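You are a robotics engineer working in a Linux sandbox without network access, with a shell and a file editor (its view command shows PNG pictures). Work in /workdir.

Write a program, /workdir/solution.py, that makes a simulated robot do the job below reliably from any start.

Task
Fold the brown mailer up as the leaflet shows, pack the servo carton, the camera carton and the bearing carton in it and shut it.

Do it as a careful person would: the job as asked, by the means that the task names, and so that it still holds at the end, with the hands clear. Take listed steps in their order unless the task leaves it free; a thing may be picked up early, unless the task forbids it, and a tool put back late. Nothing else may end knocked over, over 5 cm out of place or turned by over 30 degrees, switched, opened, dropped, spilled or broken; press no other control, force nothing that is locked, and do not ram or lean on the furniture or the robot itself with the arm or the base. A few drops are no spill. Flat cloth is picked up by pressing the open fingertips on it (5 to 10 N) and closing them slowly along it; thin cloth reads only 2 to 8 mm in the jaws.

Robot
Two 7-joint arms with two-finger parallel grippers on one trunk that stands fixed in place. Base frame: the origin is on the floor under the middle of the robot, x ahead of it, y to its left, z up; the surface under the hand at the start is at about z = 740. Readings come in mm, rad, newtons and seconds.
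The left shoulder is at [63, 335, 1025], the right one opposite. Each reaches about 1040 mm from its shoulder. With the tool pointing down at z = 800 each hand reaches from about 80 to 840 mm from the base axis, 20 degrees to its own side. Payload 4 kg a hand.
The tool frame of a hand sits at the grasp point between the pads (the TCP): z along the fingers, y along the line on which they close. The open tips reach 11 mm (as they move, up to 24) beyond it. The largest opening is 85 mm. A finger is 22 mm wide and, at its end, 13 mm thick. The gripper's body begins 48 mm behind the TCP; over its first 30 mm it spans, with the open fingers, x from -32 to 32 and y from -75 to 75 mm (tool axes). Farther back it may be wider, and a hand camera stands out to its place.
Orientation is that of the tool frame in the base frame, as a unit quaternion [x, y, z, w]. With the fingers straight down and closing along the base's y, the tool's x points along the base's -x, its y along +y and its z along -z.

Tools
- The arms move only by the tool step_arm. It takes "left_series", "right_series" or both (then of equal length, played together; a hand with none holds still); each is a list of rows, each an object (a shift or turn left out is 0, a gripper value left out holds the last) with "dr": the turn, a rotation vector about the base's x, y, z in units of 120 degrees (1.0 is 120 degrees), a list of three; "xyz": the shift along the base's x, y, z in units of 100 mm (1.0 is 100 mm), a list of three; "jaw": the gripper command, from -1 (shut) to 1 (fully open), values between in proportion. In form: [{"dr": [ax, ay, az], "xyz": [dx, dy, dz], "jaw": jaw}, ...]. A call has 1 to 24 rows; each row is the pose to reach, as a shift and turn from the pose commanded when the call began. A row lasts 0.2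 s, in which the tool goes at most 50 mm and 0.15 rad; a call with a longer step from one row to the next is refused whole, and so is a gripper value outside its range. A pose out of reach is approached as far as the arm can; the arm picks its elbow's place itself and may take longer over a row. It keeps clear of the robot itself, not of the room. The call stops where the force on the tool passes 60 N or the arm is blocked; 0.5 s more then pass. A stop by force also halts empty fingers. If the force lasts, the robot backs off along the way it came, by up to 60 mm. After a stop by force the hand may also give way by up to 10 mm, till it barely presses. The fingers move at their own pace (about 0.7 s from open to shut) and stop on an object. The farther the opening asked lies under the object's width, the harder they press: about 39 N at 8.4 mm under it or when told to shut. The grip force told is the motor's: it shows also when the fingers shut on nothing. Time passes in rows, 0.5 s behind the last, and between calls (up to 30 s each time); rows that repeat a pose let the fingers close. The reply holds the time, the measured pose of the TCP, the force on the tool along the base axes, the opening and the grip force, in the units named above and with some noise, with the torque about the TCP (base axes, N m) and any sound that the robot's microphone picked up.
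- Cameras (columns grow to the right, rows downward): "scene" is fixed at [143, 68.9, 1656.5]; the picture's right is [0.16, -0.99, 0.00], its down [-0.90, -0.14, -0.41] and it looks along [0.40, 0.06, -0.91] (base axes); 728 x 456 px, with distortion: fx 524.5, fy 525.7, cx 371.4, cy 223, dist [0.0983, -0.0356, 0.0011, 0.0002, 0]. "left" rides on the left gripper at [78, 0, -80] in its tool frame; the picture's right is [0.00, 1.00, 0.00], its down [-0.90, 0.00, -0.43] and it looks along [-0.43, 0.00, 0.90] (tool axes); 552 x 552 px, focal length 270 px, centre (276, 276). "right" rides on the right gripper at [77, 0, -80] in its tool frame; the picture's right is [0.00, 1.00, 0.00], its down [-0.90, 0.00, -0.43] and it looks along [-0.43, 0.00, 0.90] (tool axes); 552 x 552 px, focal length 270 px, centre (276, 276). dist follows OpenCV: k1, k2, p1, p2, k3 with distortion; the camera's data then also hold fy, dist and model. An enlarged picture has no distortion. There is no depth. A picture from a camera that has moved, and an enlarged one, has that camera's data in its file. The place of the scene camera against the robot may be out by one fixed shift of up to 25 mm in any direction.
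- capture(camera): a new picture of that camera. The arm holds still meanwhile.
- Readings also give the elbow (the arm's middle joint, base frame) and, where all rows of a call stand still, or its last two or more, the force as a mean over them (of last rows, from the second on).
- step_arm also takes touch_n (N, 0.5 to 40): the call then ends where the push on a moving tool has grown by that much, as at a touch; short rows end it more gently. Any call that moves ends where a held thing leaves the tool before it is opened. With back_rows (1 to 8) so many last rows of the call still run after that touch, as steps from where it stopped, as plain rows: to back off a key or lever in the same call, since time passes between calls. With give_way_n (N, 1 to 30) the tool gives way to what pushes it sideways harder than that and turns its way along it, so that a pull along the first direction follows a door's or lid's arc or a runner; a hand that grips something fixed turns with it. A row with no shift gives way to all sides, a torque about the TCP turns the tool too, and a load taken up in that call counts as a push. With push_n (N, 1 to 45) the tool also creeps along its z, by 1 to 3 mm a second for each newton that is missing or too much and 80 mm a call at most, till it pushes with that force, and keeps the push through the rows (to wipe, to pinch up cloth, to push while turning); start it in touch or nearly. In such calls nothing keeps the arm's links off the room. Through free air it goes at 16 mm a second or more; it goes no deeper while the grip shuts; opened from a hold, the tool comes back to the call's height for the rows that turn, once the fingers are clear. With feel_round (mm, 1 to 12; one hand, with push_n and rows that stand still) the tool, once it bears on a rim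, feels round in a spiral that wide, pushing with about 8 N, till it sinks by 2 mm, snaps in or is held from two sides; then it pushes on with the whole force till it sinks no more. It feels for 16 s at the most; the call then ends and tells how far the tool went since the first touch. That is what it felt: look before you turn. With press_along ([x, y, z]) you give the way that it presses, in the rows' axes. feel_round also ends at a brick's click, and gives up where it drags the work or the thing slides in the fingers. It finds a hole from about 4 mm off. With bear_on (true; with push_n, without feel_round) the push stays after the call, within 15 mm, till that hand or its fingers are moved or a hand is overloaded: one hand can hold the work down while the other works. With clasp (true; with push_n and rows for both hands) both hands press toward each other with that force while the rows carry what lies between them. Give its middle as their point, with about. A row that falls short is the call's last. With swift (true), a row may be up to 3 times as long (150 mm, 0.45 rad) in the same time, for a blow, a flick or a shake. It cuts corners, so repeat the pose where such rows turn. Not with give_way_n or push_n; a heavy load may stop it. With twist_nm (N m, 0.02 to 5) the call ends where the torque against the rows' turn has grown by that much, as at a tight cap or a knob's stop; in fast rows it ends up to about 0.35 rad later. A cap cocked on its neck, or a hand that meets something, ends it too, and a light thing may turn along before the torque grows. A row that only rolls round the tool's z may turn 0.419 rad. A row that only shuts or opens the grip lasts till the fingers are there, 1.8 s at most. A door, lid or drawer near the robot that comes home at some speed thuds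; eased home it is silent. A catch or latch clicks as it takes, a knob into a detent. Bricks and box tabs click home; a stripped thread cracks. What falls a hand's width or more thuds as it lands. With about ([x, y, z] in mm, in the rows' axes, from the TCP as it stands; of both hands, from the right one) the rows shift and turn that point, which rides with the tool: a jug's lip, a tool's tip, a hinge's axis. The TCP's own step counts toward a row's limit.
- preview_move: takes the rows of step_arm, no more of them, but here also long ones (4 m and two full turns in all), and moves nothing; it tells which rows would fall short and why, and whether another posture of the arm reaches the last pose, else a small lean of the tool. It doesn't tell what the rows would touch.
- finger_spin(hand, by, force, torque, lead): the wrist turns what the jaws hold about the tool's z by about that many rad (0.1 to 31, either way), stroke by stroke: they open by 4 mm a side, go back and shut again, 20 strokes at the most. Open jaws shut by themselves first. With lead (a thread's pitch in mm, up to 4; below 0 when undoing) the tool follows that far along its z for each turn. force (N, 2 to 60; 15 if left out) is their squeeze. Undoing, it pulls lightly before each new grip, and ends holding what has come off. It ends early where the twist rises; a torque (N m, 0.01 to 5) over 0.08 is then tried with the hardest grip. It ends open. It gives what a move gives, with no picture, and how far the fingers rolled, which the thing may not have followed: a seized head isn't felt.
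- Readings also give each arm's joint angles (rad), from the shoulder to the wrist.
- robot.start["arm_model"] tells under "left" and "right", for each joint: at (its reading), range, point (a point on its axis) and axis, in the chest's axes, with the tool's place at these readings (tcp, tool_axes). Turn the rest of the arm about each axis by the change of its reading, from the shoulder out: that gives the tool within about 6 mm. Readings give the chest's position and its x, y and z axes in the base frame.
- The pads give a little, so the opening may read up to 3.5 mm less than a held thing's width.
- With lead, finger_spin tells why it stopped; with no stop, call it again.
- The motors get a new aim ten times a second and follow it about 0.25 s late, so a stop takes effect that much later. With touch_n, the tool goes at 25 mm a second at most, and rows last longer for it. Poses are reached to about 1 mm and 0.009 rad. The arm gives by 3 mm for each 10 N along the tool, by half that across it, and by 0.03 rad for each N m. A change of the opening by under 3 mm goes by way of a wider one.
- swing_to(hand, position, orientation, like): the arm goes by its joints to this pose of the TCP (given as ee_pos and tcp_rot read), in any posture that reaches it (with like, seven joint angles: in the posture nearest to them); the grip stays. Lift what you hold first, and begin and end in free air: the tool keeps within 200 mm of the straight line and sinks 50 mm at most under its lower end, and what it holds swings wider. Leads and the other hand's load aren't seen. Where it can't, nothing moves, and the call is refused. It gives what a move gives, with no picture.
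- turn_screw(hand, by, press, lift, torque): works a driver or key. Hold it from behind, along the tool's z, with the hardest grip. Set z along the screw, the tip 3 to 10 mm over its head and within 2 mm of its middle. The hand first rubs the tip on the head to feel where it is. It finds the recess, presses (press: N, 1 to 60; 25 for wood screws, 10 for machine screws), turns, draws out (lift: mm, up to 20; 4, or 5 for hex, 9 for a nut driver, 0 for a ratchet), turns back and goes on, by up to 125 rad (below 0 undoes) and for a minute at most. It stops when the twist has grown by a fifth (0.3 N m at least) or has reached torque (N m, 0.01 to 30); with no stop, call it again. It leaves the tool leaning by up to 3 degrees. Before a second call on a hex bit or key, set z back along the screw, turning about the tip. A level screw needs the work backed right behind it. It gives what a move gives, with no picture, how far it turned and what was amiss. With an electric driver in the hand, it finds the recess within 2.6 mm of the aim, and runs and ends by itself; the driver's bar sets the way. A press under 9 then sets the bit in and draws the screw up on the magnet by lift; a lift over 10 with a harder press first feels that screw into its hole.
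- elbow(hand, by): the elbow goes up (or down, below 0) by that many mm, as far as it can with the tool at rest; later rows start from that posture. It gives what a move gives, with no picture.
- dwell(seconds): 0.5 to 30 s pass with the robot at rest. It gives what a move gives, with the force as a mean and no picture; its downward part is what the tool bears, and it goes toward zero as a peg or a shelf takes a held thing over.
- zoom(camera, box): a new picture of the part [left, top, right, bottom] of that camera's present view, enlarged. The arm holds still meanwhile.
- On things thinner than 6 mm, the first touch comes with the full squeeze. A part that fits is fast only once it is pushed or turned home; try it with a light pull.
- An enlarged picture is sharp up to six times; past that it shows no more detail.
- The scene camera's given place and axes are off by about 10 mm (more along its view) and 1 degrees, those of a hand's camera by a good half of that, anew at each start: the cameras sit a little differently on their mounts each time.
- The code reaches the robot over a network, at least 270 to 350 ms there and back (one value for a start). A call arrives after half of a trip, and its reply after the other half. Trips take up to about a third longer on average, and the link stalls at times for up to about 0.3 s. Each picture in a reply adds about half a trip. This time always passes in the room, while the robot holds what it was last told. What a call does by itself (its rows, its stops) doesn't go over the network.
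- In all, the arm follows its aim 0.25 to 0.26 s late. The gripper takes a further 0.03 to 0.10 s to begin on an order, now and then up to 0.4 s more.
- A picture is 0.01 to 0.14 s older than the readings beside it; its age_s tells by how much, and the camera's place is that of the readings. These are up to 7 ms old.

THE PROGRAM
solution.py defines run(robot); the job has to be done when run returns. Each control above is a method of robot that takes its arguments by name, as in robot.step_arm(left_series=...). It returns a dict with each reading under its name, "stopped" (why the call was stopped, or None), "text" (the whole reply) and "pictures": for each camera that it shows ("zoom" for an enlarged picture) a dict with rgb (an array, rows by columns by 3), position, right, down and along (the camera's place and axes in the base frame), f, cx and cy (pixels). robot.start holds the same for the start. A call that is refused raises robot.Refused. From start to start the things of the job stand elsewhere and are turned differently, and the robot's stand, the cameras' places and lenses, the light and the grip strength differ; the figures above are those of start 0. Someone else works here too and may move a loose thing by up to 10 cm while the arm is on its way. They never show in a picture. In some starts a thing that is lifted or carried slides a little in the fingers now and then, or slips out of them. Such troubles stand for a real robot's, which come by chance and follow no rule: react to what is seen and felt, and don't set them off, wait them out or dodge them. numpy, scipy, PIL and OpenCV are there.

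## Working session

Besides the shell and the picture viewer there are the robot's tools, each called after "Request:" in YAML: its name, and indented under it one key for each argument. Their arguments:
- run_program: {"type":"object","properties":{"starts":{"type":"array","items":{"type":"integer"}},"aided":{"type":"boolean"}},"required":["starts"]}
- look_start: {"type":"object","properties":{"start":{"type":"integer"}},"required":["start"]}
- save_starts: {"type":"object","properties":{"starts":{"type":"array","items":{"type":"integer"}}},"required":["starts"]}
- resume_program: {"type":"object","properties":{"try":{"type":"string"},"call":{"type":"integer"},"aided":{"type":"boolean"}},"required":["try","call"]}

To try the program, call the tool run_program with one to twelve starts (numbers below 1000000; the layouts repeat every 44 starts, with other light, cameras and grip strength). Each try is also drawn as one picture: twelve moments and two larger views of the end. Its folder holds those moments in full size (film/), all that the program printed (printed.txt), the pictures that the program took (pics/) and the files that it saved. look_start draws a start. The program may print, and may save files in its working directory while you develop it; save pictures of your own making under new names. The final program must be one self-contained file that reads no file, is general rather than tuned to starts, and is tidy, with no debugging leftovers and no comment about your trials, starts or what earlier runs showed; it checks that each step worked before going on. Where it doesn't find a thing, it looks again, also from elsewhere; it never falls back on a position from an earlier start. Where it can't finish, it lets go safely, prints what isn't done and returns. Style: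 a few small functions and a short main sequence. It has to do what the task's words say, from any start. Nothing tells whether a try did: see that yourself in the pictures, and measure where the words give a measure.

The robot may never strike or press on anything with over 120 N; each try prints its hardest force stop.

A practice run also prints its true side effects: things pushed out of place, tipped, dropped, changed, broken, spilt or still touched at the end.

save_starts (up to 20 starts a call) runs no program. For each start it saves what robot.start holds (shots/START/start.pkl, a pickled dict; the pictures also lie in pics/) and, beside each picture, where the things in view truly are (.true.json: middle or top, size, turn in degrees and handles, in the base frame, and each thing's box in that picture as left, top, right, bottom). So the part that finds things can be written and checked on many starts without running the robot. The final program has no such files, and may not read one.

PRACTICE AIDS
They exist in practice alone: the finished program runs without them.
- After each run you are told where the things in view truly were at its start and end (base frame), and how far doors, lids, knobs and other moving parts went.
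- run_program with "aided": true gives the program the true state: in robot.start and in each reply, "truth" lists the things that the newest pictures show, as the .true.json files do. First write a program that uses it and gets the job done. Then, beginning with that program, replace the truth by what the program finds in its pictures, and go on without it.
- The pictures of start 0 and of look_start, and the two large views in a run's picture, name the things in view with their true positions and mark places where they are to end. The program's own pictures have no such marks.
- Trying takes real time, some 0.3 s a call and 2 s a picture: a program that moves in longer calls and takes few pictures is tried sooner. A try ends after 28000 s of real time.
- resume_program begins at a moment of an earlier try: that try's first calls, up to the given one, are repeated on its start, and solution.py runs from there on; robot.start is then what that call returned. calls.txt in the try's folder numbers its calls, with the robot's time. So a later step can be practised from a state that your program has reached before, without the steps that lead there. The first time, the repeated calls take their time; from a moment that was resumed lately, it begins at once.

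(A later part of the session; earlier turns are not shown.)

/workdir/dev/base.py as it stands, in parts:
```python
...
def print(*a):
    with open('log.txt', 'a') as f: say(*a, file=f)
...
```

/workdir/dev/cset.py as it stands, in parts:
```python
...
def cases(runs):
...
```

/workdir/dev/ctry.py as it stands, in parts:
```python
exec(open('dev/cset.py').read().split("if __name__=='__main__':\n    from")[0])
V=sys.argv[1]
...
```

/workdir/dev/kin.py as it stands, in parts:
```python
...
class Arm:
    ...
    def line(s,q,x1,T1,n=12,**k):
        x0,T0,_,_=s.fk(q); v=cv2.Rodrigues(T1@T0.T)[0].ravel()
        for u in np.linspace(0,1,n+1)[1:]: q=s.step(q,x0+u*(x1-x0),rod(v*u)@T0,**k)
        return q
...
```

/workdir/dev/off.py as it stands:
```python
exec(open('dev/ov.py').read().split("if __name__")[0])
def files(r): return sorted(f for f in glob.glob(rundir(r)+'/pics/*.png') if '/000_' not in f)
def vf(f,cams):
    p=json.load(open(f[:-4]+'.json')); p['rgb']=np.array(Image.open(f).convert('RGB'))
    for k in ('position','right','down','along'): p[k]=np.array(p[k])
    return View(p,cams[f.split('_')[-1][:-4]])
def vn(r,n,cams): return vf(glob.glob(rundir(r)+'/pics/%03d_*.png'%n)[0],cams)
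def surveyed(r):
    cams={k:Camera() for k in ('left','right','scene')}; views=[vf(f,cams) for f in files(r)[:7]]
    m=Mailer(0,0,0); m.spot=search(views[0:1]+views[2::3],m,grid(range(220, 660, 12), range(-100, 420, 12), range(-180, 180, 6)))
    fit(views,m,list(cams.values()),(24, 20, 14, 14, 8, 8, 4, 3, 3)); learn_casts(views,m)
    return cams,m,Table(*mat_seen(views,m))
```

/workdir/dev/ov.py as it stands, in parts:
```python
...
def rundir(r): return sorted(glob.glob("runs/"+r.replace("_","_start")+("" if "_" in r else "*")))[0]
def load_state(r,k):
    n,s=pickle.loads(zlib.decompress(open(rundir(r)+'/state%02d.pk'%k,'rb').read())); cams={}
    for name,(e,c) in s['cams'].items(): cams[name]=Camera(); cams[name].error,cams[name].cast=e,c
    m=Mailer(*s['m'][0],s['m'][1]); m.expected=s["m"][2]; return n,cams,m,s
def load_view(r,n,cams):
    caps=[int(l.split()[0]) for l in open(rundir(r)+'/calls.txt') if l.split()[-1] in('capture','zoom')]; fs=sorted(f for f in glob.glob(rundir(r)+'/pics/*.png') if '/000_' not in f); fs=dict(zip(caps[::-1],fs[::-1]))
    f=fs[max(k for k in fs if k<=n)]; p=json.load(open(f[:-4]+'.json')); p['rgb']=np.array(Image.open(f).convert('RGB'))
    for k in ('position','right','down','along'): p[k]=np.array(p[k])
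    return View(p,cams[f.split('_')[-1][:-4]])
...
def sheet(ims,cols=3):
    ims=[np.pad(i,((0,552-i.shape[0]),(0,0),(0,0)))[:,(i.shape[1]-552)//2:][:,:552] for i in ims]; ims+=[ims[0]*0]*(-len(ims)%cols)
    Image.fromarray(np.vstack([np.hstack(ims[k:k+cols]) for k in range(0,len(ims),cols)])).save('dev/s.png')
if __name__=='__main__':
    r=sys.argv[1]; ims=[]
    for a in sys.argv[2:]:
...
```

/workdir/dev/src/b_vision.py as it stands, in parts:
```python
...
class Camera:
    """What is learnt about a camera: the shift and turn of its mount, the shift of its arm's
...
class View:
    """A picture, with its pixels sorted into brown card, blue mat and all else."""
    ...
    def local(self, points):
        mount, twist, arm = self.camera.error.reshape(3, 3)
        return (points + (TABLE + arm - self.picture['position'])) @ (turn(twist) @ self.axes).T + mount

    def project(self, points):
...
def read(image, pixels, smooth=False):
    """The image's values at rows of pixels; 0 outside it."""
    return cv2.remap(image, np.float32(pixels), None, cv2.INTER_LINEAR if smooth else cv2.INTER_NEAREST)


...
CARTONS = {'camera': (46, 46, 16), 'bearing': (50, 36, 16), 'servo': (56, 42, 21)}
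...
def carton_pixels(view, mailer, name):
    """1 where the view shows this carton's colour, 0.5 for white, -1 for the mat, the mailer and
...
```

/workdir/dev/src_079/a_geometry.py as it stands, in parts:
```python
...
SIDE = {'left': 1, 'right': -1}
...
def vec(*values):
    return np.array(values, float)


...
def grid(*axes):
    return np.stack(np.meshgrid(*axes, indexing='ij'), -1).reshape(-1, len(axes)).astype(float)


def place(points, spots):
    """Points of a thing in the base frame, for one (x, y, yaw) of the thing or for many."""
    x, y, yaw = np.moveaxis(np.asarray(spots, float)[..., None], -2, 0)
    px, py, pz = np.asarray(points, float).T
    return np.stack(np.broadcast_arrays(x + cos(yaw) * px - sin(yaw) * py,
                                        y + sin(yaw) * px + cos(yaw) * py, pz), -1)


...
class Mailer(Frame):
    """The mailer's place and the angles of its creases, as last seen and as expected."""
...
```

```bash
cd /workdir; cat > dev/cf.py <<'E'
exec(open('dev/off.py').read())
def lab(k):
    l=np.zeros(k.shape+(3,),np.uint8); l[k==1]=(255,0,0); l[k==.5]=(255,255,255); l[k==-1]=(0,0,160); l[(k<0)&(k>-1)]=(70,70,70); return l
E
cat > /tmp/a.py <<'E'
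exec(open('dev/cf.py').read())
r='080_565'; cams,m,t=surveyed(r); print({k:c.cast for k,c in cams.items()}); fs=files(r); print([f[-13:] for f in fs[7:20]])
ims=[]
for f in fs[7:10]:
    v=vf(f,cams); ims+= [v.picture['rgb']]
    p=v.project(place(grid(range(-20,21,4),range(-15,16,4),[21]),(375,-76,44))[None]); print(np.percentile(read(v.tint,p),[10,30,50,70,90]).round(2).tolist(),np.percentile(read(v.greenness,p),[10,30,50,70,90]).round(2).tolist(),np.median(read(v.rgb,p)[0],0))
for f in fs[7:10]: ims+=[lab(carton_pixels(vf(f,cams),m,'servo'))]
sheet(ims)
E
python3 /tmp/a.py
```

```text
{'left': np.float32(-0.07584254), 'right': np.float32(-0.20534842), 'scene': np.float32(-0.15338962)}
['040_right.png', '042_right.png', '044_right.png', '047_right.png', '050_right.png', '059_right.png', '062_right.png', '064_right.png', '066_right.png', '082_right.png', '084_right.png', '087_right.png', '089_right.png']
[0.16, 0.19, 0.2, 0.21, 0.21] [-0.37, -0.23, -0.07, -0.01, 0.0] [254.7 240.3 258. ]
[0.14, 0.18, 0.2, 0.2, 0.21] [-0.38, -0.23, -0.08, -0.01, 0.0] [253.3 233.3 257.9]
[0.1, 0.14, 0.2, 0.2, 0.21] [-0.37, -0.24, -0.03, -0.0, 0.0] [248.8 235.7 257.7]
```

View /workdir/dev/s.png

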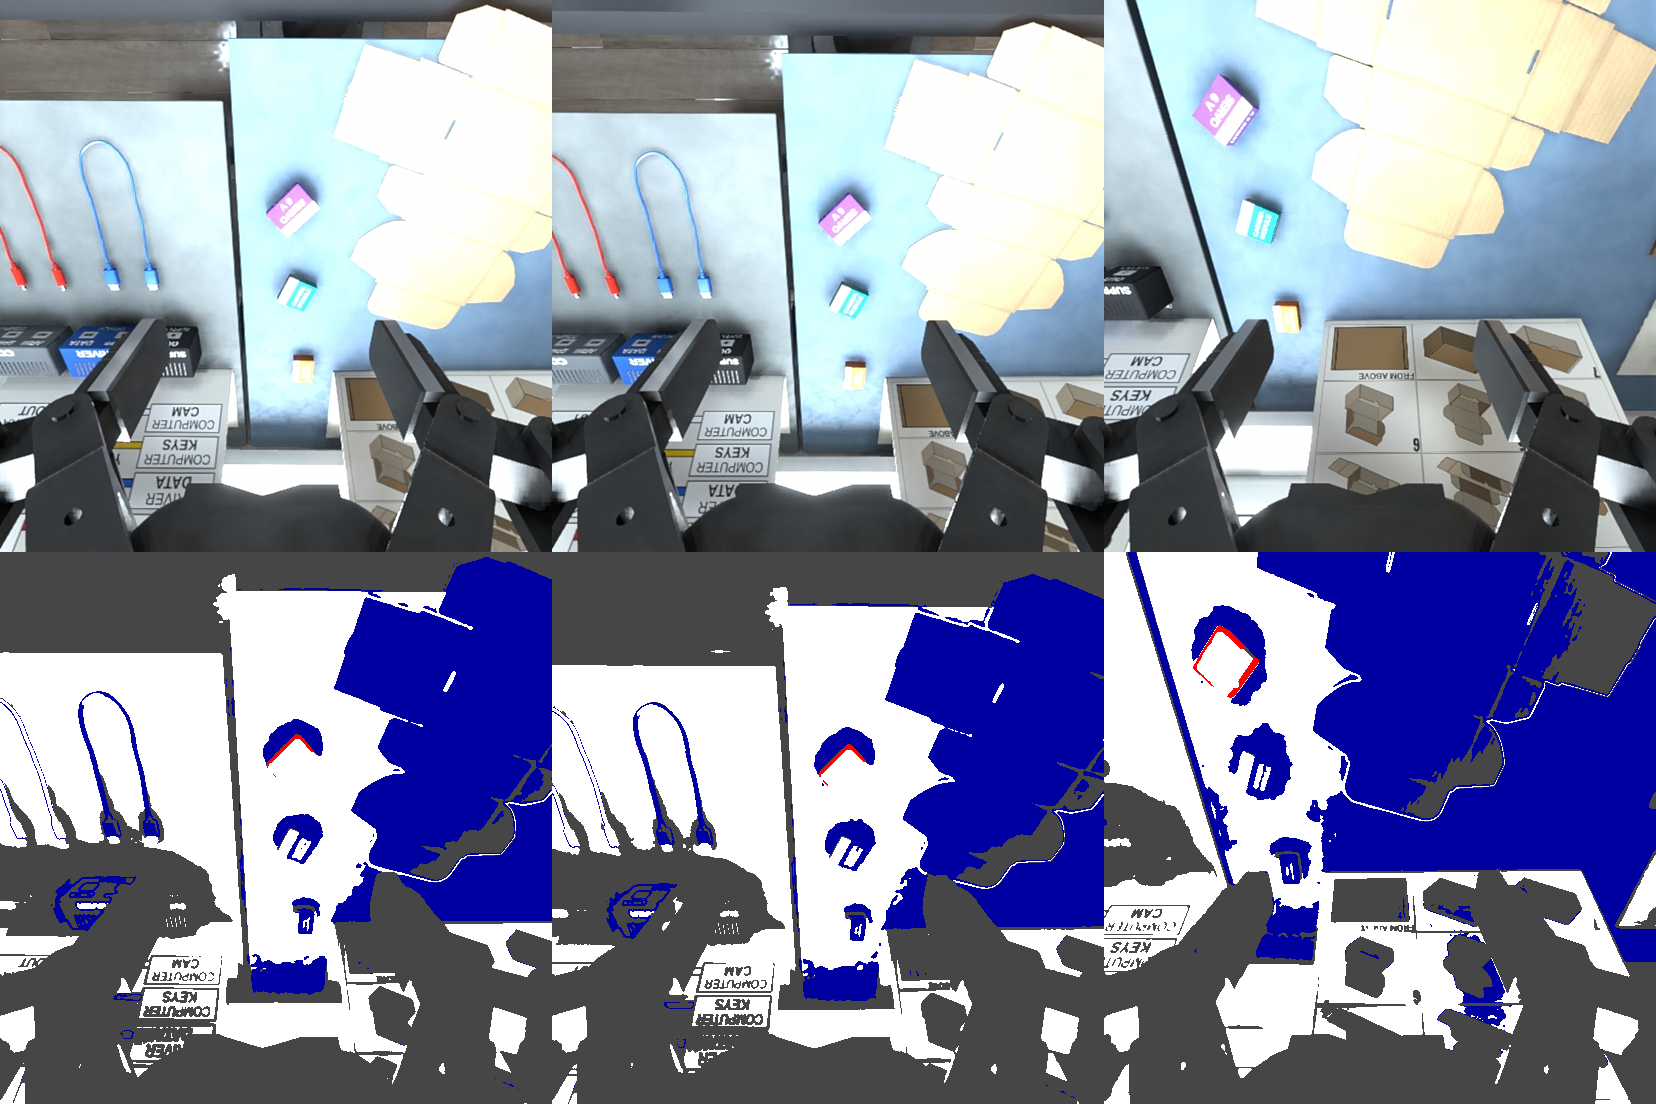

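```bash
cd /workdir; cat > /tmp/a.py <<'E'
exec(open('dev/cf.py').read())
r='080_537'; cams,m,t=surveyed(r); print({k:c.cast for k,c in cams.items()}); fs=files(r); print([f[-13:] for f in fs[-16:]])
ims=[]
m=Mailer(466,145,13,{'front':86,'back':85,'lid':7}|{f'{s} {n}':a for s in SIDE for n,a in {'front ear': 90, 'back ear': 90, 'outer': 90, 'ridge': 85, 'inner': 95}.items()})
for f in fs[-3:]:
    v=vf(f,cams); ims+= [v.picture['rgb']]
    for spot,z in (((481,145,12),18),((440,145,12),2)):
      p=v.project(place(grid(range(-10,11,2),range(-15,16,2),[z]),spot)[None]); print(np.percentile(read(v.tint,p),[10,30,50,70,90]).round(2).tolist(),np.percentile(read(v.greenness,p),[10,30,50,70,90]).round(2).tolist(),np.median(read(v.rgb,p)[0],0))
for f in fs[-3:]: ims+=[lab(carton_pixels(vf(f,cams),m,'bearing'))]
sheet(ims)
E
python3 /tmp/a.py
```

```text
{'left': np.float32(-0.038250208), 'right': np.float32(-0.047552746), 'scene': np.float32(0.06467589)}
['447_right.png', '458_right.png', '461_right.png', '463_right.png', '473_right.png', '484_right.png', '486_right.png', '496_right.png', '499_right.png', '501_right.png', '511_right.png', '522_right.png', '534_right.png', '547_right.png', '559_right.png', '571_right.png']
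[0.28, 0.44, 0.67, 0.89, 1.61] [-0.06, -0.04, -0.03, 0.0, 0.09] [165.  114.6  89.3]
[0.57, 0.58, 0.59, 0.59, 0.6] [0.05, 0.06, 0.06, 0.07, 0.07] [113.4  91.8  66.2]
[0.23, 0.41, 0.58, 0.94, 1.8] [-0.06, -0.04, -0.02, 0.01, 0.15] [179.3 130.9 103.3]
[0.54, 0.55, 0.56, 0.58, 0.58] [0.06, 0.07, 0.07, 0.08, 0.08] [60.  49.8 35.8]
[0.24, 0.43, 0.62, 0.88, 1.55] [-0.06, -0.04, -0.03, 0.01, 0.06] [166.2 118.4  92.1]
[0.57, 0.58, 0.59, 0.59, 0.6] [0.05, 0.06, 0.06, 0.07, 0.07] [114.2  93.2  66.3]
```

View /workdir/dev/s.png

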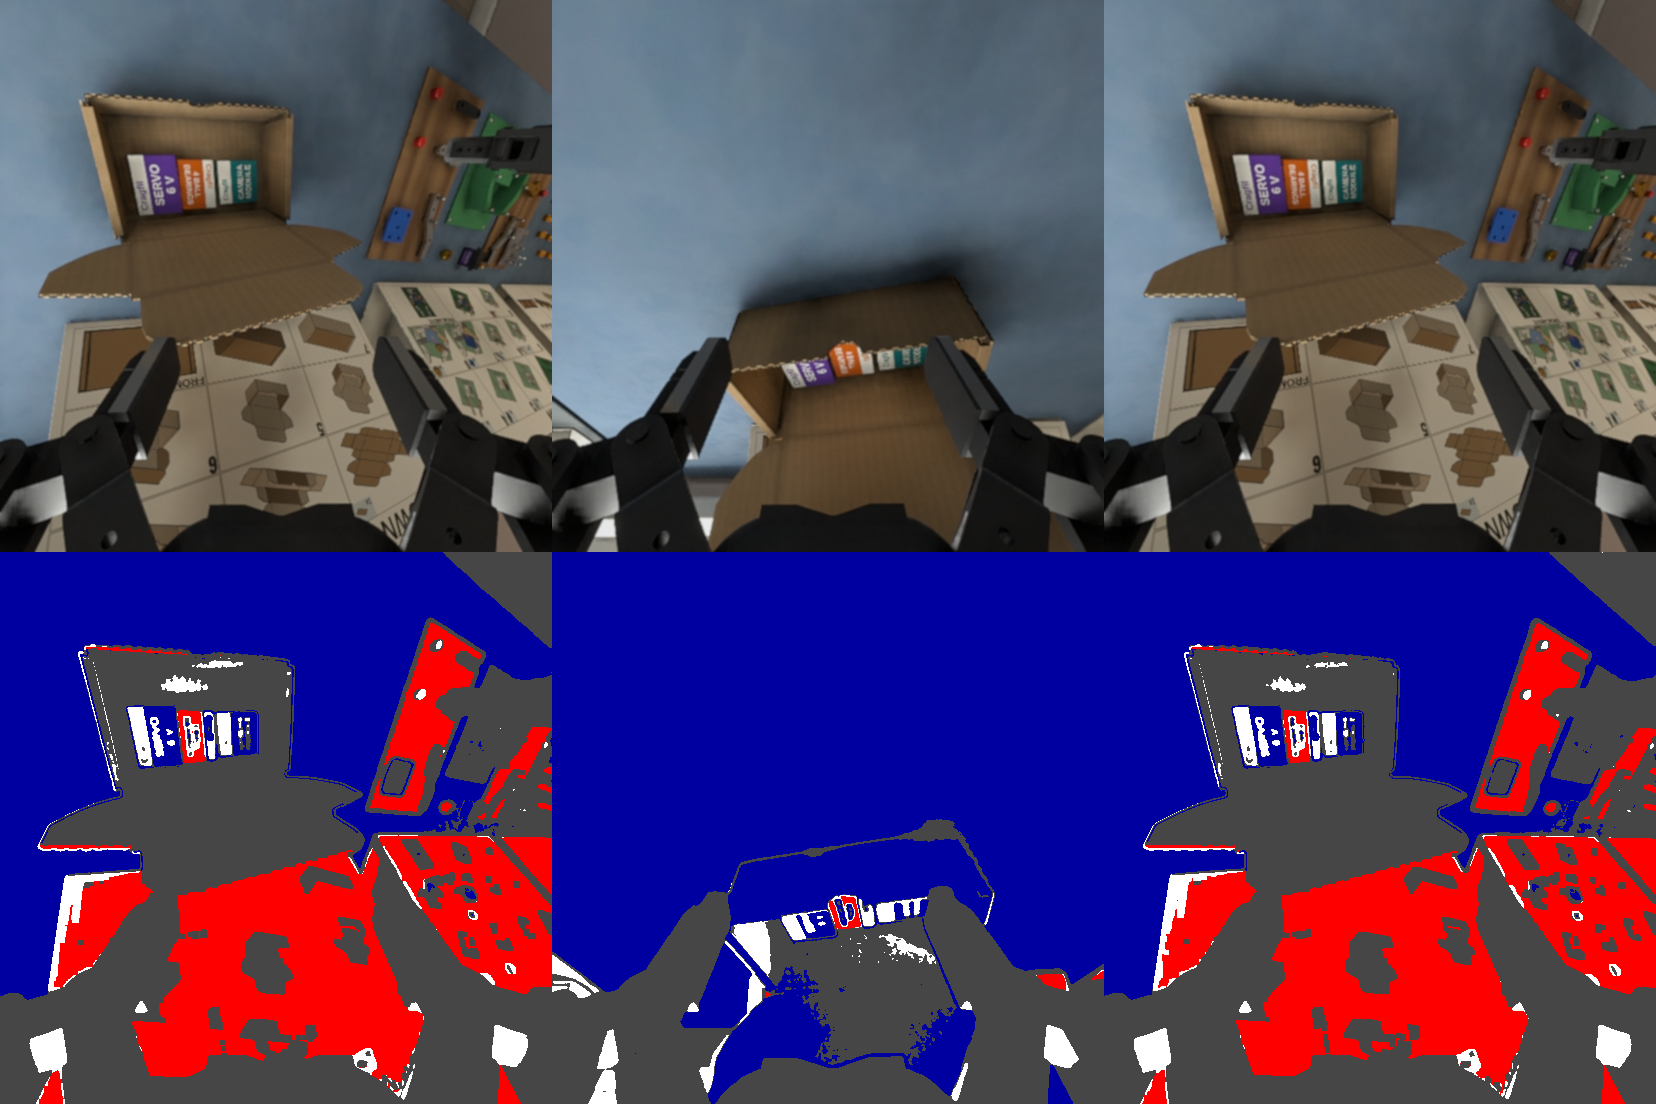

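Request:
save_starts:
  starts: [600,601,602,603,604,605,606,607,608,609,610,611,612,613,614,615,616,617,618,619]

```text
shots/600: start.pkl, pics/000_scene.true.json, pics/000_right.true.json, pics/000_left.true.json
shots/601: start.pkl, pics/000_scene.true.json, pics/000_right.true.json, pics/000_left.true.json
shots/602: start.pkl, pics/000_scene.true.json, pics/000_right.true.json, pics/000_left.true.json
shots/603: start.pkl, pics/000_scene.true.json, pics/000_right.true.json, pics/000_left.true.json
shots/604: start.pkl, pics/000_scene.true.json, pics/000_right.true.json, pics/000_left.true.json
shots/605: start.pkl, pics/000_scene.true.json, pics/000_right.true.json, pics/000_left.true.json
shots/606: start.pkl, pics/000_scene.true.json, pics/000_right.true.json, pics/000_left.true.json
shots/607: start.pkl, pics/000_scene.true.json, pics/000_right.true.json, pics/000_left.true.json
shots/608: start.pkl, pics/000_scene.true.json, pics/000_right.true.json, pics/000_left.true.json
shots/609: start.pkl, pics/000_scene.true.json, pics/000_right.true.json, pics/000_left.true.json
shots/610: start.pkl, pics/000_scene.true.json, pics/000_right.true.json, pics/000_left.true.json
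shots/611: start.pkl, pics/000_scene.true.json, pics/000_right.true.json, pics/000_left.true.json
shots/612: start.pkl, pics/000_scene.true.json, pics/000_right.true.json, pics/000_left.true.json
shots/613: start.pkl, pics/000_scene.true.json, pics/000_right.true.json, pics/000_left.true.json
shots/614: start.pkl, pics/000_scene.true.json, pics/000_right.true.json, pics/000_left.true.json
shots/615: start.pkl, pics/000_scene.true.json, pics/000_right.true.json, pics/000_left.true.json
shots/616: start.pkl, pics/000_scene.true.json, pics/000_right.true.json, pics/000_left.true.json
shots/617: start.pkl, pics/000_scene.true.json, pics/000_right.true.json, pics/000_left.true.json
shots/618: start.pkl, pics/000_scene.true.json, pics/000_right.true.json, pics/000_left.true.json
shots/619: start.pkl, pics/000_scene.true.json, pics/000_right.true.json, pics/000_left.true.json
```

```bash
cd /workdir; ls shots | tr '\n' ' '; ls shots/600 shots/600/pics; df -h . | tail -1; ls runs | cut -d_ -f2 | sort -u | wc -l
```

```text
0 1 10 11 12 13 14 15 16 17 18 19 2 20 21 22 23 24 25 26 27 28 29 3 30 31 32 33 34 35 36 37 38 39 4 40 41 42 43 5 6 600 601 602 603 604 605 606 607 608 609 610 611 612 613 614 615 616 617 618 619 7 8 9 shots/600:
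pics
start.pkl

shots/600/pics:
000_left.json
000_left.png
000_left.true.json
000_right.json
000_right.png
000_right.true.json
000_scene.json
000_scene.png
000_scene.true.json
/dev/vda        252G   12G   71G  14% /
109
```

```bash
cd /workdir; cat > dev/light.py <<'E'
import glob,sys,numpy as np,cv2
from PIL import Image
ds={}
for d in sorted(glob.glob('runs/*_start*'))+glob.glob('shots/*'):
    n=d.replace('shots/','_start').split('_start')[1]
    if n.isdigit() and glob.glob(d+'/pics/000_right.png'): ds[int(n)]=d
rows=[]
for n,d in sorted(ds.items()):
    r=[n]
    for c in ('right','left','scene'):
        im=np.array(Image.open(d+'/pics/000_%s.png'%c).convert('RGB')).astype(np.float32); top=im[:330] if c!='scene' else im
        l=np.log(cv2.GaussianBlur(top,(0,0),1.5)+4); t=l[...,0]-l[...,2]; ok=(top.max(2)>60)&(top.max(2)<250)
        g=im[470:540,200:350] if c!='scene' else im; gl=np.log(g.mean((0,1))+4)
        r+=[(top.max(2)>253).mean(),np.percentile(top[...,1],75),gl[0]-gl[2],gl[1]-(gl[0]+gl[2])/2]
    rows.append(r)
R=np.array(rows); np.set_printoptions(precision=2,suppress=True,linewidth=200); print(len(R))
for j,name in enumerate([c+' '+k for c in('right','left','scene') for k in('sat','p75','cast','green')]):
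    o=np.argsort(R[:,j+1]); print(name,np.percentile(R[:,j+1],[10,50,90]),'low',' '.join('%d:%.2f'%(R[i,0],R[i,j+1]) for i in o[:4]),'| high',' '.join('%d:%.2f'%(R[i,0],R[i,j+1]) for i in o[::-1][:6]))
E
python3 dev/light.py
```

```text
129
right sat [0.   0.01 0.11] low 34:0.00 460:0.00 608:0.00 601:0.00 | high 565:0.37 23:0.20 9:0.18 19:0.18 101:0.17 100:0.17
right p75 [135.6 158.  196.2] low 139:106.00 460:111.00 529:112.00 30:119.00 | high 565:230.00 23:223.00 173:222.00 101:217.00 9:209.00 19:206.00
right cast [0.02 0.08 0.16] low 549:-0.11 468:-0.09 58:-0.05 565:-0.04 | high 140:0.32 4:0.29 611:0.28 22:0.24 570:0.21 612:0.18
right green [-0.01  0.    0.01] low 545:-0.04 100:-0.03 460:-0.03 58:-0.02 | high 549:0.04 444:0.03 41:0.03 609:0.03 612:0.02 537:0.02
left sat [0.   0.   0.05] low 4:0.00 14:0.00 9:0.00 8:0.00 | high 19:0.21 39:0.21 135:0.20 608:0.17 603:0.15 173:0.14
left p75 [131.  159.  187.2] low 4:110.00 164:111.00 167:118.00 58:125.00 | high 603:210.00 135:208.00 19:203.00 608:202.00 39:200.00 5:200.00
left cast [0.11 0.2  0.29] low 166:0.05 606:0.05 35:0.06 168:0.07 | high 444:0.43 27:0.42 9:0.39 600:0.36 611:0.34 21:0.34
left green [-0.02  0.01  0.03] low 460:-0.03 17:-0.03 139:-0.03 1:-0.03 | high 41:0.05 172:0.04 110:0.04 163:0.04 609:0.03 136:0.03
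scene sat [0.   0.02 0.05] low 31:0.00 18:0.00 58:0.00 171:0.00 | high 81:0.11 480:0.09 132:0.09 603:0.09 32:0.08 103:0.08
scene p75 [123.6 142.  164. ] low 569:105.00 171:111.00 17:113.00 58:113.00 | high 41:178.00 135:177.00 142:174.00 1:173.00 603:171.00 480:171.00
scene cast [0.01 0.09 0.16] low 606:-0.11 100:-0.09 565:-0.06 30:-0.06 | high 163:0.22 618:0.21 105:0.20 12:0.20 602:0.19 136:0.18
scene green [-0.01  0.01  0.02] low 134:-0.02 7:-0.02 166:-0.02 168:-0.02 | high 135:0.04 41:0.04 14:0.03 24:0.03 480:0.03 601:0.03
```

```bash
cd /workdir; cat > dev/tail.py <<'E'
import sys,glob
from PIL import Image,ImageDraw
r=sys.argv[1].replace('_','_start'); a,b=int(sys.argv[2]),int(sys.argv[3]); fs=[f for f in sorted(glob.glob('runs/%s/pics/*.png'%r)) if a<=int(f.split('/')[-1][:3])<=b and 'scene' not in f]
w=300; S=Image.new('RGB',(w*5,w*((len(fs)+4)//5)))
for k,f in enumerate(fs):
    im=Image.open(f).convert('RGB').resize((w,w)); ImageDraw.Draw(im).text((5,5),f.split('/')[-1],fill=(255,255,0)); S.paste(im,(k%5*w,k//5*w))
S.save('dev/s.png')
E
ls runs/080_start549/pics/*.png | sed 's/.*\///' | tr '\n' ' ' | cut -c400-; echo; ls runs/080_start570/pics/*.png | sed 's/.*\///' | tr '\n' ' '| cut -c400-; python3 dev/tail.py 080_570 455 535
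```

```text
cene.png 163_right.png 171_right.png 175_right.png 183_left.png 191_left.png 192_scene.png 195_left.png 203_left.png 204_scene.png 210_left.png 216_right.png 224_right.png 225_scene.png 228_right.png 236_right.png 237_scene.png 240_right.png 248_right.png 249_scene.png 252_right.png 260_right.png 261_scene.png 264_right.png 272_right.png 273_scene.png 278_right.png 284_left.png 293_left.png 294_scene.png 297_left.png 306_left.png 307_scene.png 311_left.png 333_left.png 334_scene.png 339_left.png 347_right.png 368_right.png 369_scene.png 375_right.png 377_right.png 398_right.png 400_right.png 402_right.png 419_right.png 421_right.png 432_right.png 442_right.png 444_right.png 455_right.png 458_right.png 460_right.png 470_right.png 480_right.png 482_right.png 493_right.png 496_right.png 498_right.png 508_right.png 519_right.png 524_right.png 527_right.png 534_left.png 544_left.png 545_scene.png 554_left.png 557_left.png 564_right.png 579_right.png 580_scene.png 583_left.png 589_right.png 598_right.png 599_scene.png 602_left.png 607_right.png 619_right.png 620_scene.png 628_left.png 631_left.png 638_right.png 652_right.png 653_scene.png 

164_left.png 165_scene.png 169_right.png 177_left.png 189_left.png 190_scene.png 201_right.png 209_right.png 213_right.png 219_left.png 227_left.png 228_scene.png 231_left.png 239_left.png 240_scene.png 246_left.png 252_right.png 260_right.png 261_scene.png 264_right.png 271_right.png 272_scene.png 275_right.png 283_right.png 284_scene.png 287_right.png 294_right.png 295_scene.png 298_right.png 306_right.png 307_scene.png 312_right.png 318_left.png 327_left.png 328_scene.png 331_left.png 340_left.png 341_scene.png 345_left.png 367_left.png 368_scene.png 373_left.png 380_right.png 402_right.png 403_scene.png 409_right.png 411_right.png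 421_right.png 431_right.png 434_right.png 444_right.png 447_right.png 449_right.png 451_right.png 454_right.png 456_right.png 458_right.png 461_right.png 463_right.png 476_right.png 478_right.png 488_right.png 499_right.png 501_right.png 511_right.png 515_right.png 517_right.png 527_right.png 538_right.png 543_right.png 546_right.png 553_left.png 563_left.png 564_scene.png 573_left.png 576_left.png 582_right.png 598_right.png 599_scene.png 602_left.png 609_right.png 620_right.png 621_scene.png 624_left.png 629_right.png 641_right.png 642_scene.png 650_left.png 653_left.png 660_right.png 675_right.png 676_scene.png 
```

View /workdir/dev/s.png

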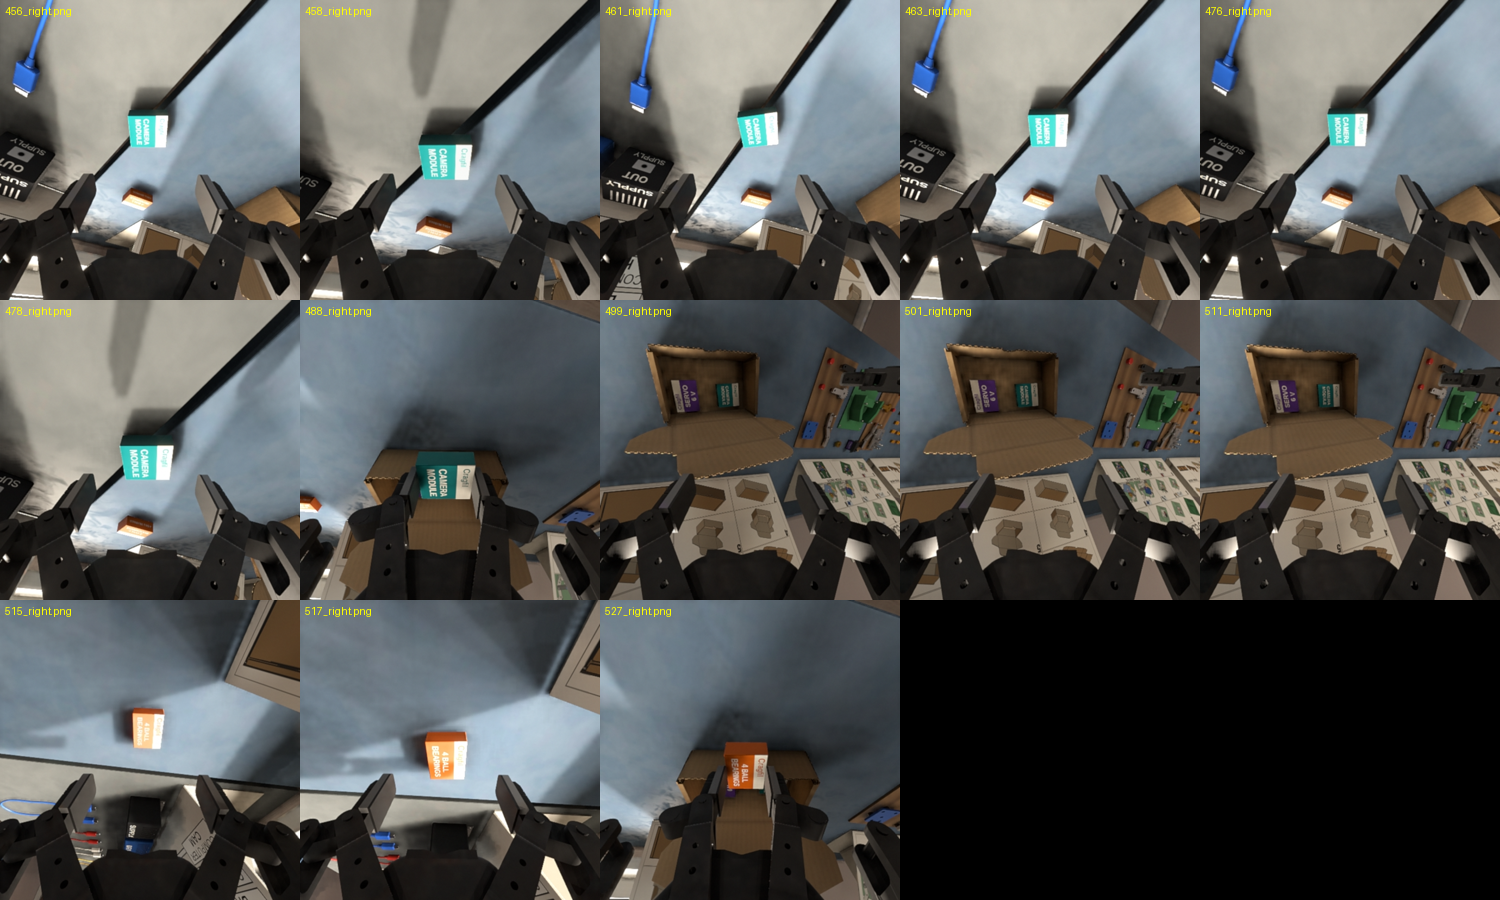

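```bash
cd /workdir; cat > dev/cdata.py <<'E'
exec(open('dev/cset.py').read().split("if __name__=='__main__':\n    from")[0])
out=[]; seen=set()
for c in cases(['069','070','071','072','073','074','076','077','079']):
    key=(c[0],c[1],c[3])
    if key in seen: continue
    seen.add(key)
    try: v,m=load(c)
    except Exception as e: print(c[:4],repr(e)[:60]); continue
    r,n=c[:2]; caps=[int(l.split()[0]) for l in open(rundir(r)+'/calls.txt') if l.split()[-1] in('capture','zoom')]; fs=sorted(f for f in glob.glob(rundir(r)+'/pics/*.png') if '/000_' not in f); fs=dict(zip(caps[::-1],fs[::-1])); f=fs[max(k for k in fs if k<=n)]
    _,_,_,s=load_state(r,c[2])
    out.append(dict(r=r,n=n,k=c[2],name=c[3],true=c[4],inside=bool(c[6]),f=f,err=v.camera.error,cast=v.camera.cast,spot=m.spot,angles=m.angles,support=np.int8(np.clip(s['table']['support'],-100,100))))
pickle.dump(out,open('dev/cdata.pk','wb')); print(len(out),len({o['r'].split('_')[1] for o in out}),sum(o['inside'] for o in out))
E
python3 dev/cdata.py | tail -5
cat > dev/clib.py <<'E'
exec(open('dev/ov.py').read().split("if __name__")[0])
DATA=pickle.load(open('dev/cdata.pk','rb'))
def load(c,gain=1,cast=0,blur=0):
    p=json.load(open(c['f'][:-4]+'.json')); im=np.array(Image.open(c['f']).convert('RGB'))
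    if gain!=1 or cast or blur:
        im=np.float32(im)
        if blur: im=cv2.GaussianBlur(im,(0,0),blur)
        im=np.uint8((im*gain*np.exp(vec(cast/2,0,-cast/2))).clip(0,255))
    p['rgb']=im
    for k in ('position','right','down','along'): p[k]=np.array(p[k])
    cam=Camera(); cam.error,cam.cast=c['err'],float(c['cast']+cast)
    return View(p,cam),Mailer(*c['spot'],c['angles'])
E
cat > /tmp/a.py <<'E'
exec(open('dev/clib.py').read())
T={}
for c in DATA[::2]:
    v,m=load(c); name=c['name']; L,W,H=CARTONS[name]
    if v.local(np.r_[c['true'][:2],H])[2]>200 or c['inside']: continue
    best=None
    for q in range(0,360,90 if L==W else 180):
        im=read(v.rgb,v.project(place(grid(np.arange(-40,40,.5),np.arange(-40,40,.5),[H]),c['true']+(0,0,q)).reshape(160,160,3)),True)
        s=im[50:110,80+W-22:80+W-4].min(2).mean()
        if best is None or s>best[0]: best=s,im
    T.setdefault(name,[]).append(best[1])
ims=[np.mean(t,0) for t in T.values()]; print({k:len(t) for k,t in T.items()})
for k,im in zip(T,ims): print(k,[(y/2-40,int(im[55:105,y].min(1).mean())) for y in range(84,132,2)])
Image.fromarray(np.uint8(np.hstack(ims).clip(0,255))).resize((1440,480)).save('dev/s.png')
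E
python3 /tmp/a.py
```

```text
2382 66 511Traceback (most recent call last):
  File "/tmp/a.py", line 4, in <module>
    v,m=load(c); name=c['name']; L,W,H=CARTONS[name]
        ~~~~^^^
  File "<string>", line 12, in load
TypeError: Value after * must be an iterable, not NoneType
```

View /workdir/dev/s.png

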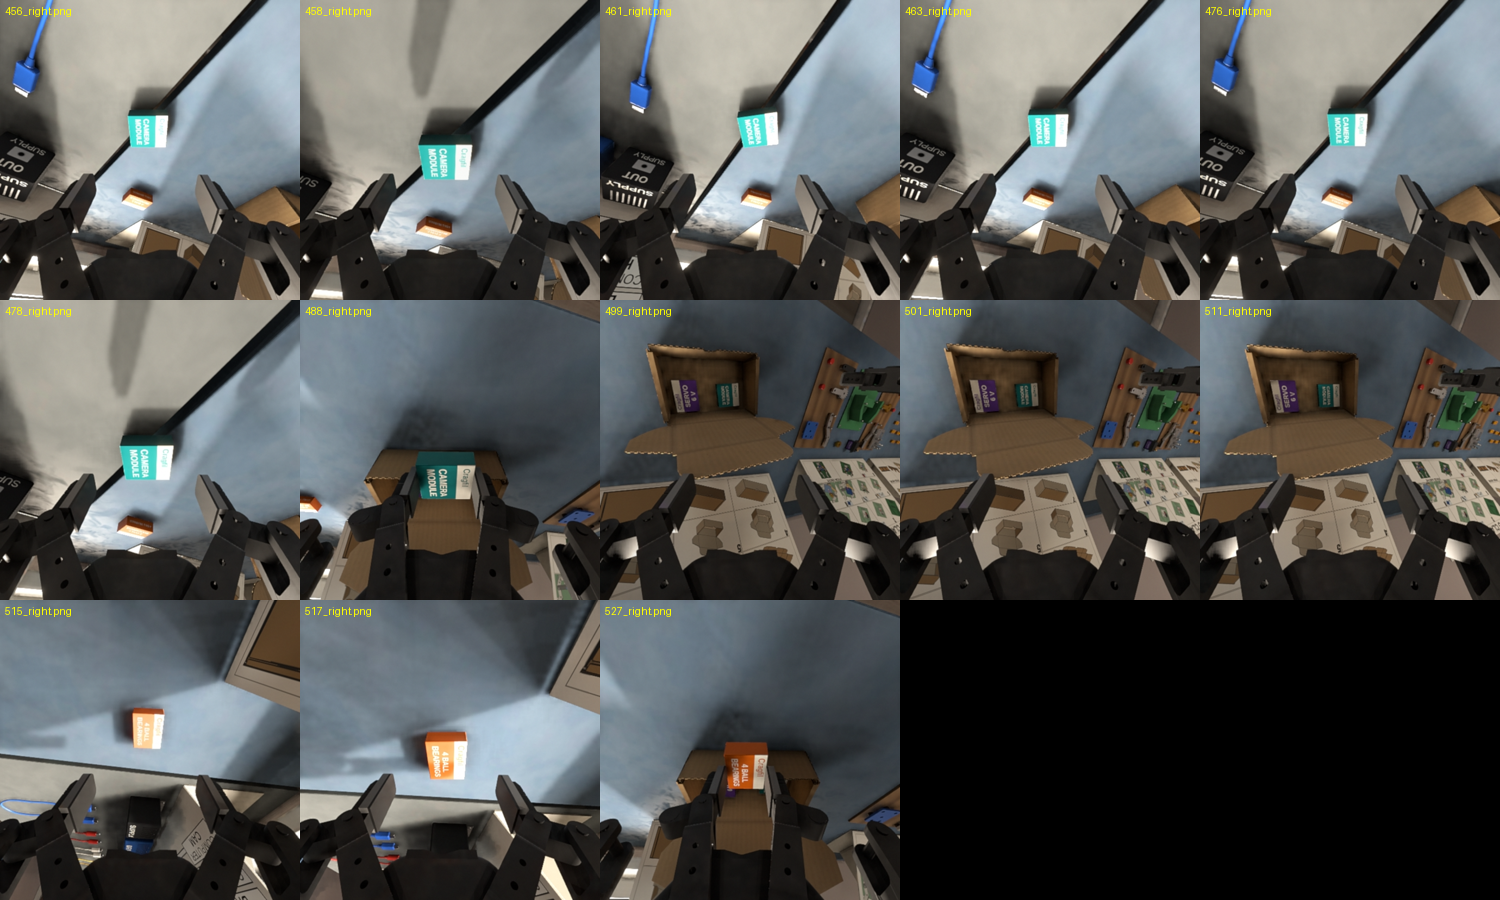

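```bash
cd /workdir; python3 - <<'E'
import pickle,collections
D=pickle.load(open('dev/cdata.pk','rb')); print(collections.Counter((d['r'][:3],d['spot'] is None) for d in D))
D=[d for d in D if d['spot'] is not None]; pickle.dump(D,open('dev/cdata.pk','wb')); print(len(D))
E
python3 /tmp/a.py
```

```text
Counter({('076', False): 345, ('077', False): 333, ('070', False): 308, ('072', False): 308, ('069', False): 305, ('071', False): 289, ('074', False): 250, ('079', False): 241, ('073', True): 2, ('073', False): 1})
2380
{'camera': 182, 'bearing': 163, 'servo': 182}
camera [(2.0, 84), (3.0, 66), (4.0, 61), (5.0, 61), (6.0, 65), (7.0, 78), (8.0, 116), (9.0, 175), (10.0, 219), (11.0, 240), (12.0, 242), (13.0, 234), (14.0, 224), (15.0, 217), (16.0, 214), (17.0, 218), (18.0, 228), (19.0, 237), (20.0, 242), (21.0, 237), (22.0, 212), (23.0, 170), (24.0, 131), (25.0, 110)]
bearing [(2.0, 108), (3.0, 91), (4.0, 87), (5.0, 95), (6.0, 125), (7.0, 176), (8.0, 216), (9.0, 227), (10.0, 220), (11.0, 211), (12.0, 207), (13.0, 207), (14.0, 213), (15.0, 222), (16.0, 225), (17.0, 206), (18.0, 163), (19.0, 126), (20.0, 114), (21.0, 112), (22.0, 113), (23.0, 113), (24.0, 114), (25.0, 115)]
servo [(2.0, 181), (3.0, 173), (4.0, 149), (5.0, 118), (6.0, 105), (7.0, 123), (8.0, 168), (9.0, 214), (10.0, 238), (11.0, 236), (12.0, 225), (13.0, 217), (14.0, 211), (15.0, 211), (16.0, 214), (17.0, 222), (18.0, 232), (19.0, 236), (20.0, 217), (21.0, 174), (22.0, 131), (23.0, 112), (24.0, 111), (25.0, 113)]
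```

View /workdir/dev/s.png

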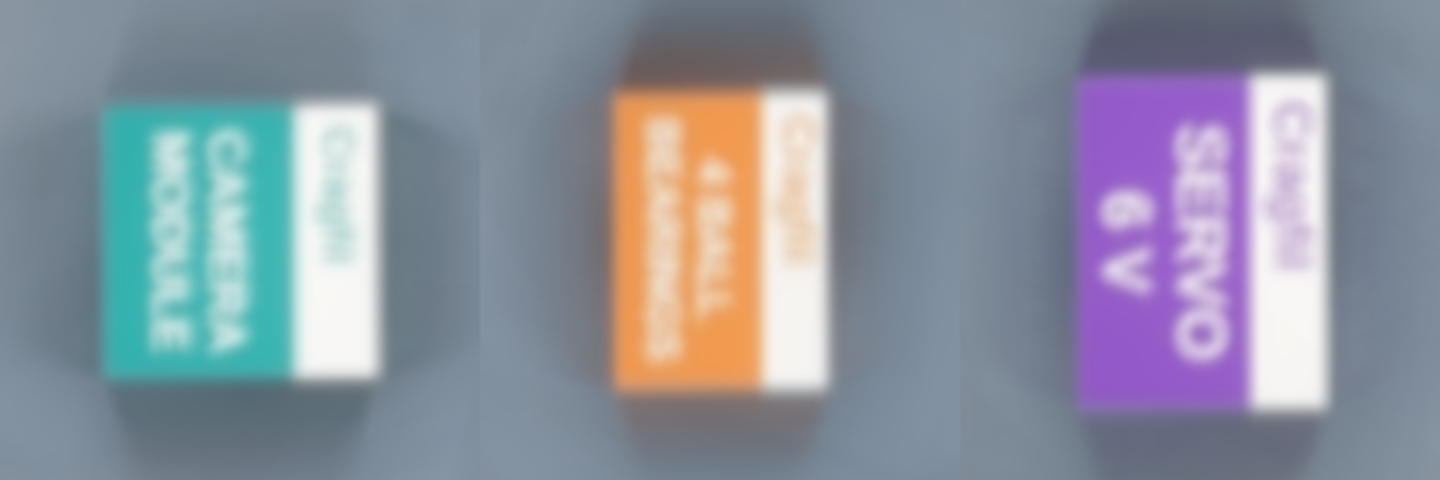

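```bash
cd /workdir; cat > /tmp/a.py <<'E'
exec(open('dev/clib.py').read())
im=np.full((700,1500,3),255,np.uint8); col={'camera':(0,170,150),'bearing':(255,120,0),'servo':(140,0,220)}
def put(t,g,c,r=1): cv2.circle(im,(int(850+t*280),int(350-g*280)),r,c,-1)
for t in np.arange(-3,2.5,.5): cv2.line(im,(int(850+t*280),0),(int(850+t*280),700),(220,220,220) if t else (0,0,0))
for g in np.arange(-1,1.5,.25): cv2.line(im,(0,int(350-g*280)),(1500,int(350-g*280)),(220,220,220) if g else (0,0,0))
for i,c in enumerate(DATA):
    v,m=load(c); name=c['name']; L,W,H=CARTONS[name]; best=None
    for q in range(0,360,90 if L==W else 180):
        s=read(v.rgb,v.project(place(grid(np.arange(-15,15,1),np.arange(.22*W,.45*W,1),[H]),c['true']+(0,0,q))[None])).min(2).mean()
        if best is None or s>best[0]: best=s,q
    c['true']=c['true']+(0,0,best[1])
    p=v.project(place(grid(np.arange(-L/2+2,L/2-2,1),np.arange(-W/2+2,.18*W-2,1),[H]),c['true'])[None]); t,g=read(v.tint,p)[0],read(v.greenness,p)[0]; k=np.argsort(np.hypot(t,2*g))[int(len(t)*.6):int(len(t)*.8)]
    put(t[k].mean(),g[k].mean(),tuple(x//2 for x in col[name]) if c['inside'] else col[name],2)
    p=v.project(place(grid([-45,45],[-40,0,40],[H]),c['true'])[None]); t,g,b=read(v.tint,p)[0],read(v.greenness,p)[0],read(v.rgb,p)[0].max(1)
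    for a in zip(t[b>35],g[b>35]): put(*a,(255,0,0) if c['inside'] else (90,90,90),0)
Image.fromarray(im).save('dev/s.png'); pickle.dump(DATA,open('dev/cdata.pk','wb'))
E
python3 /tmp/a.py
```

```text
(no output)
```

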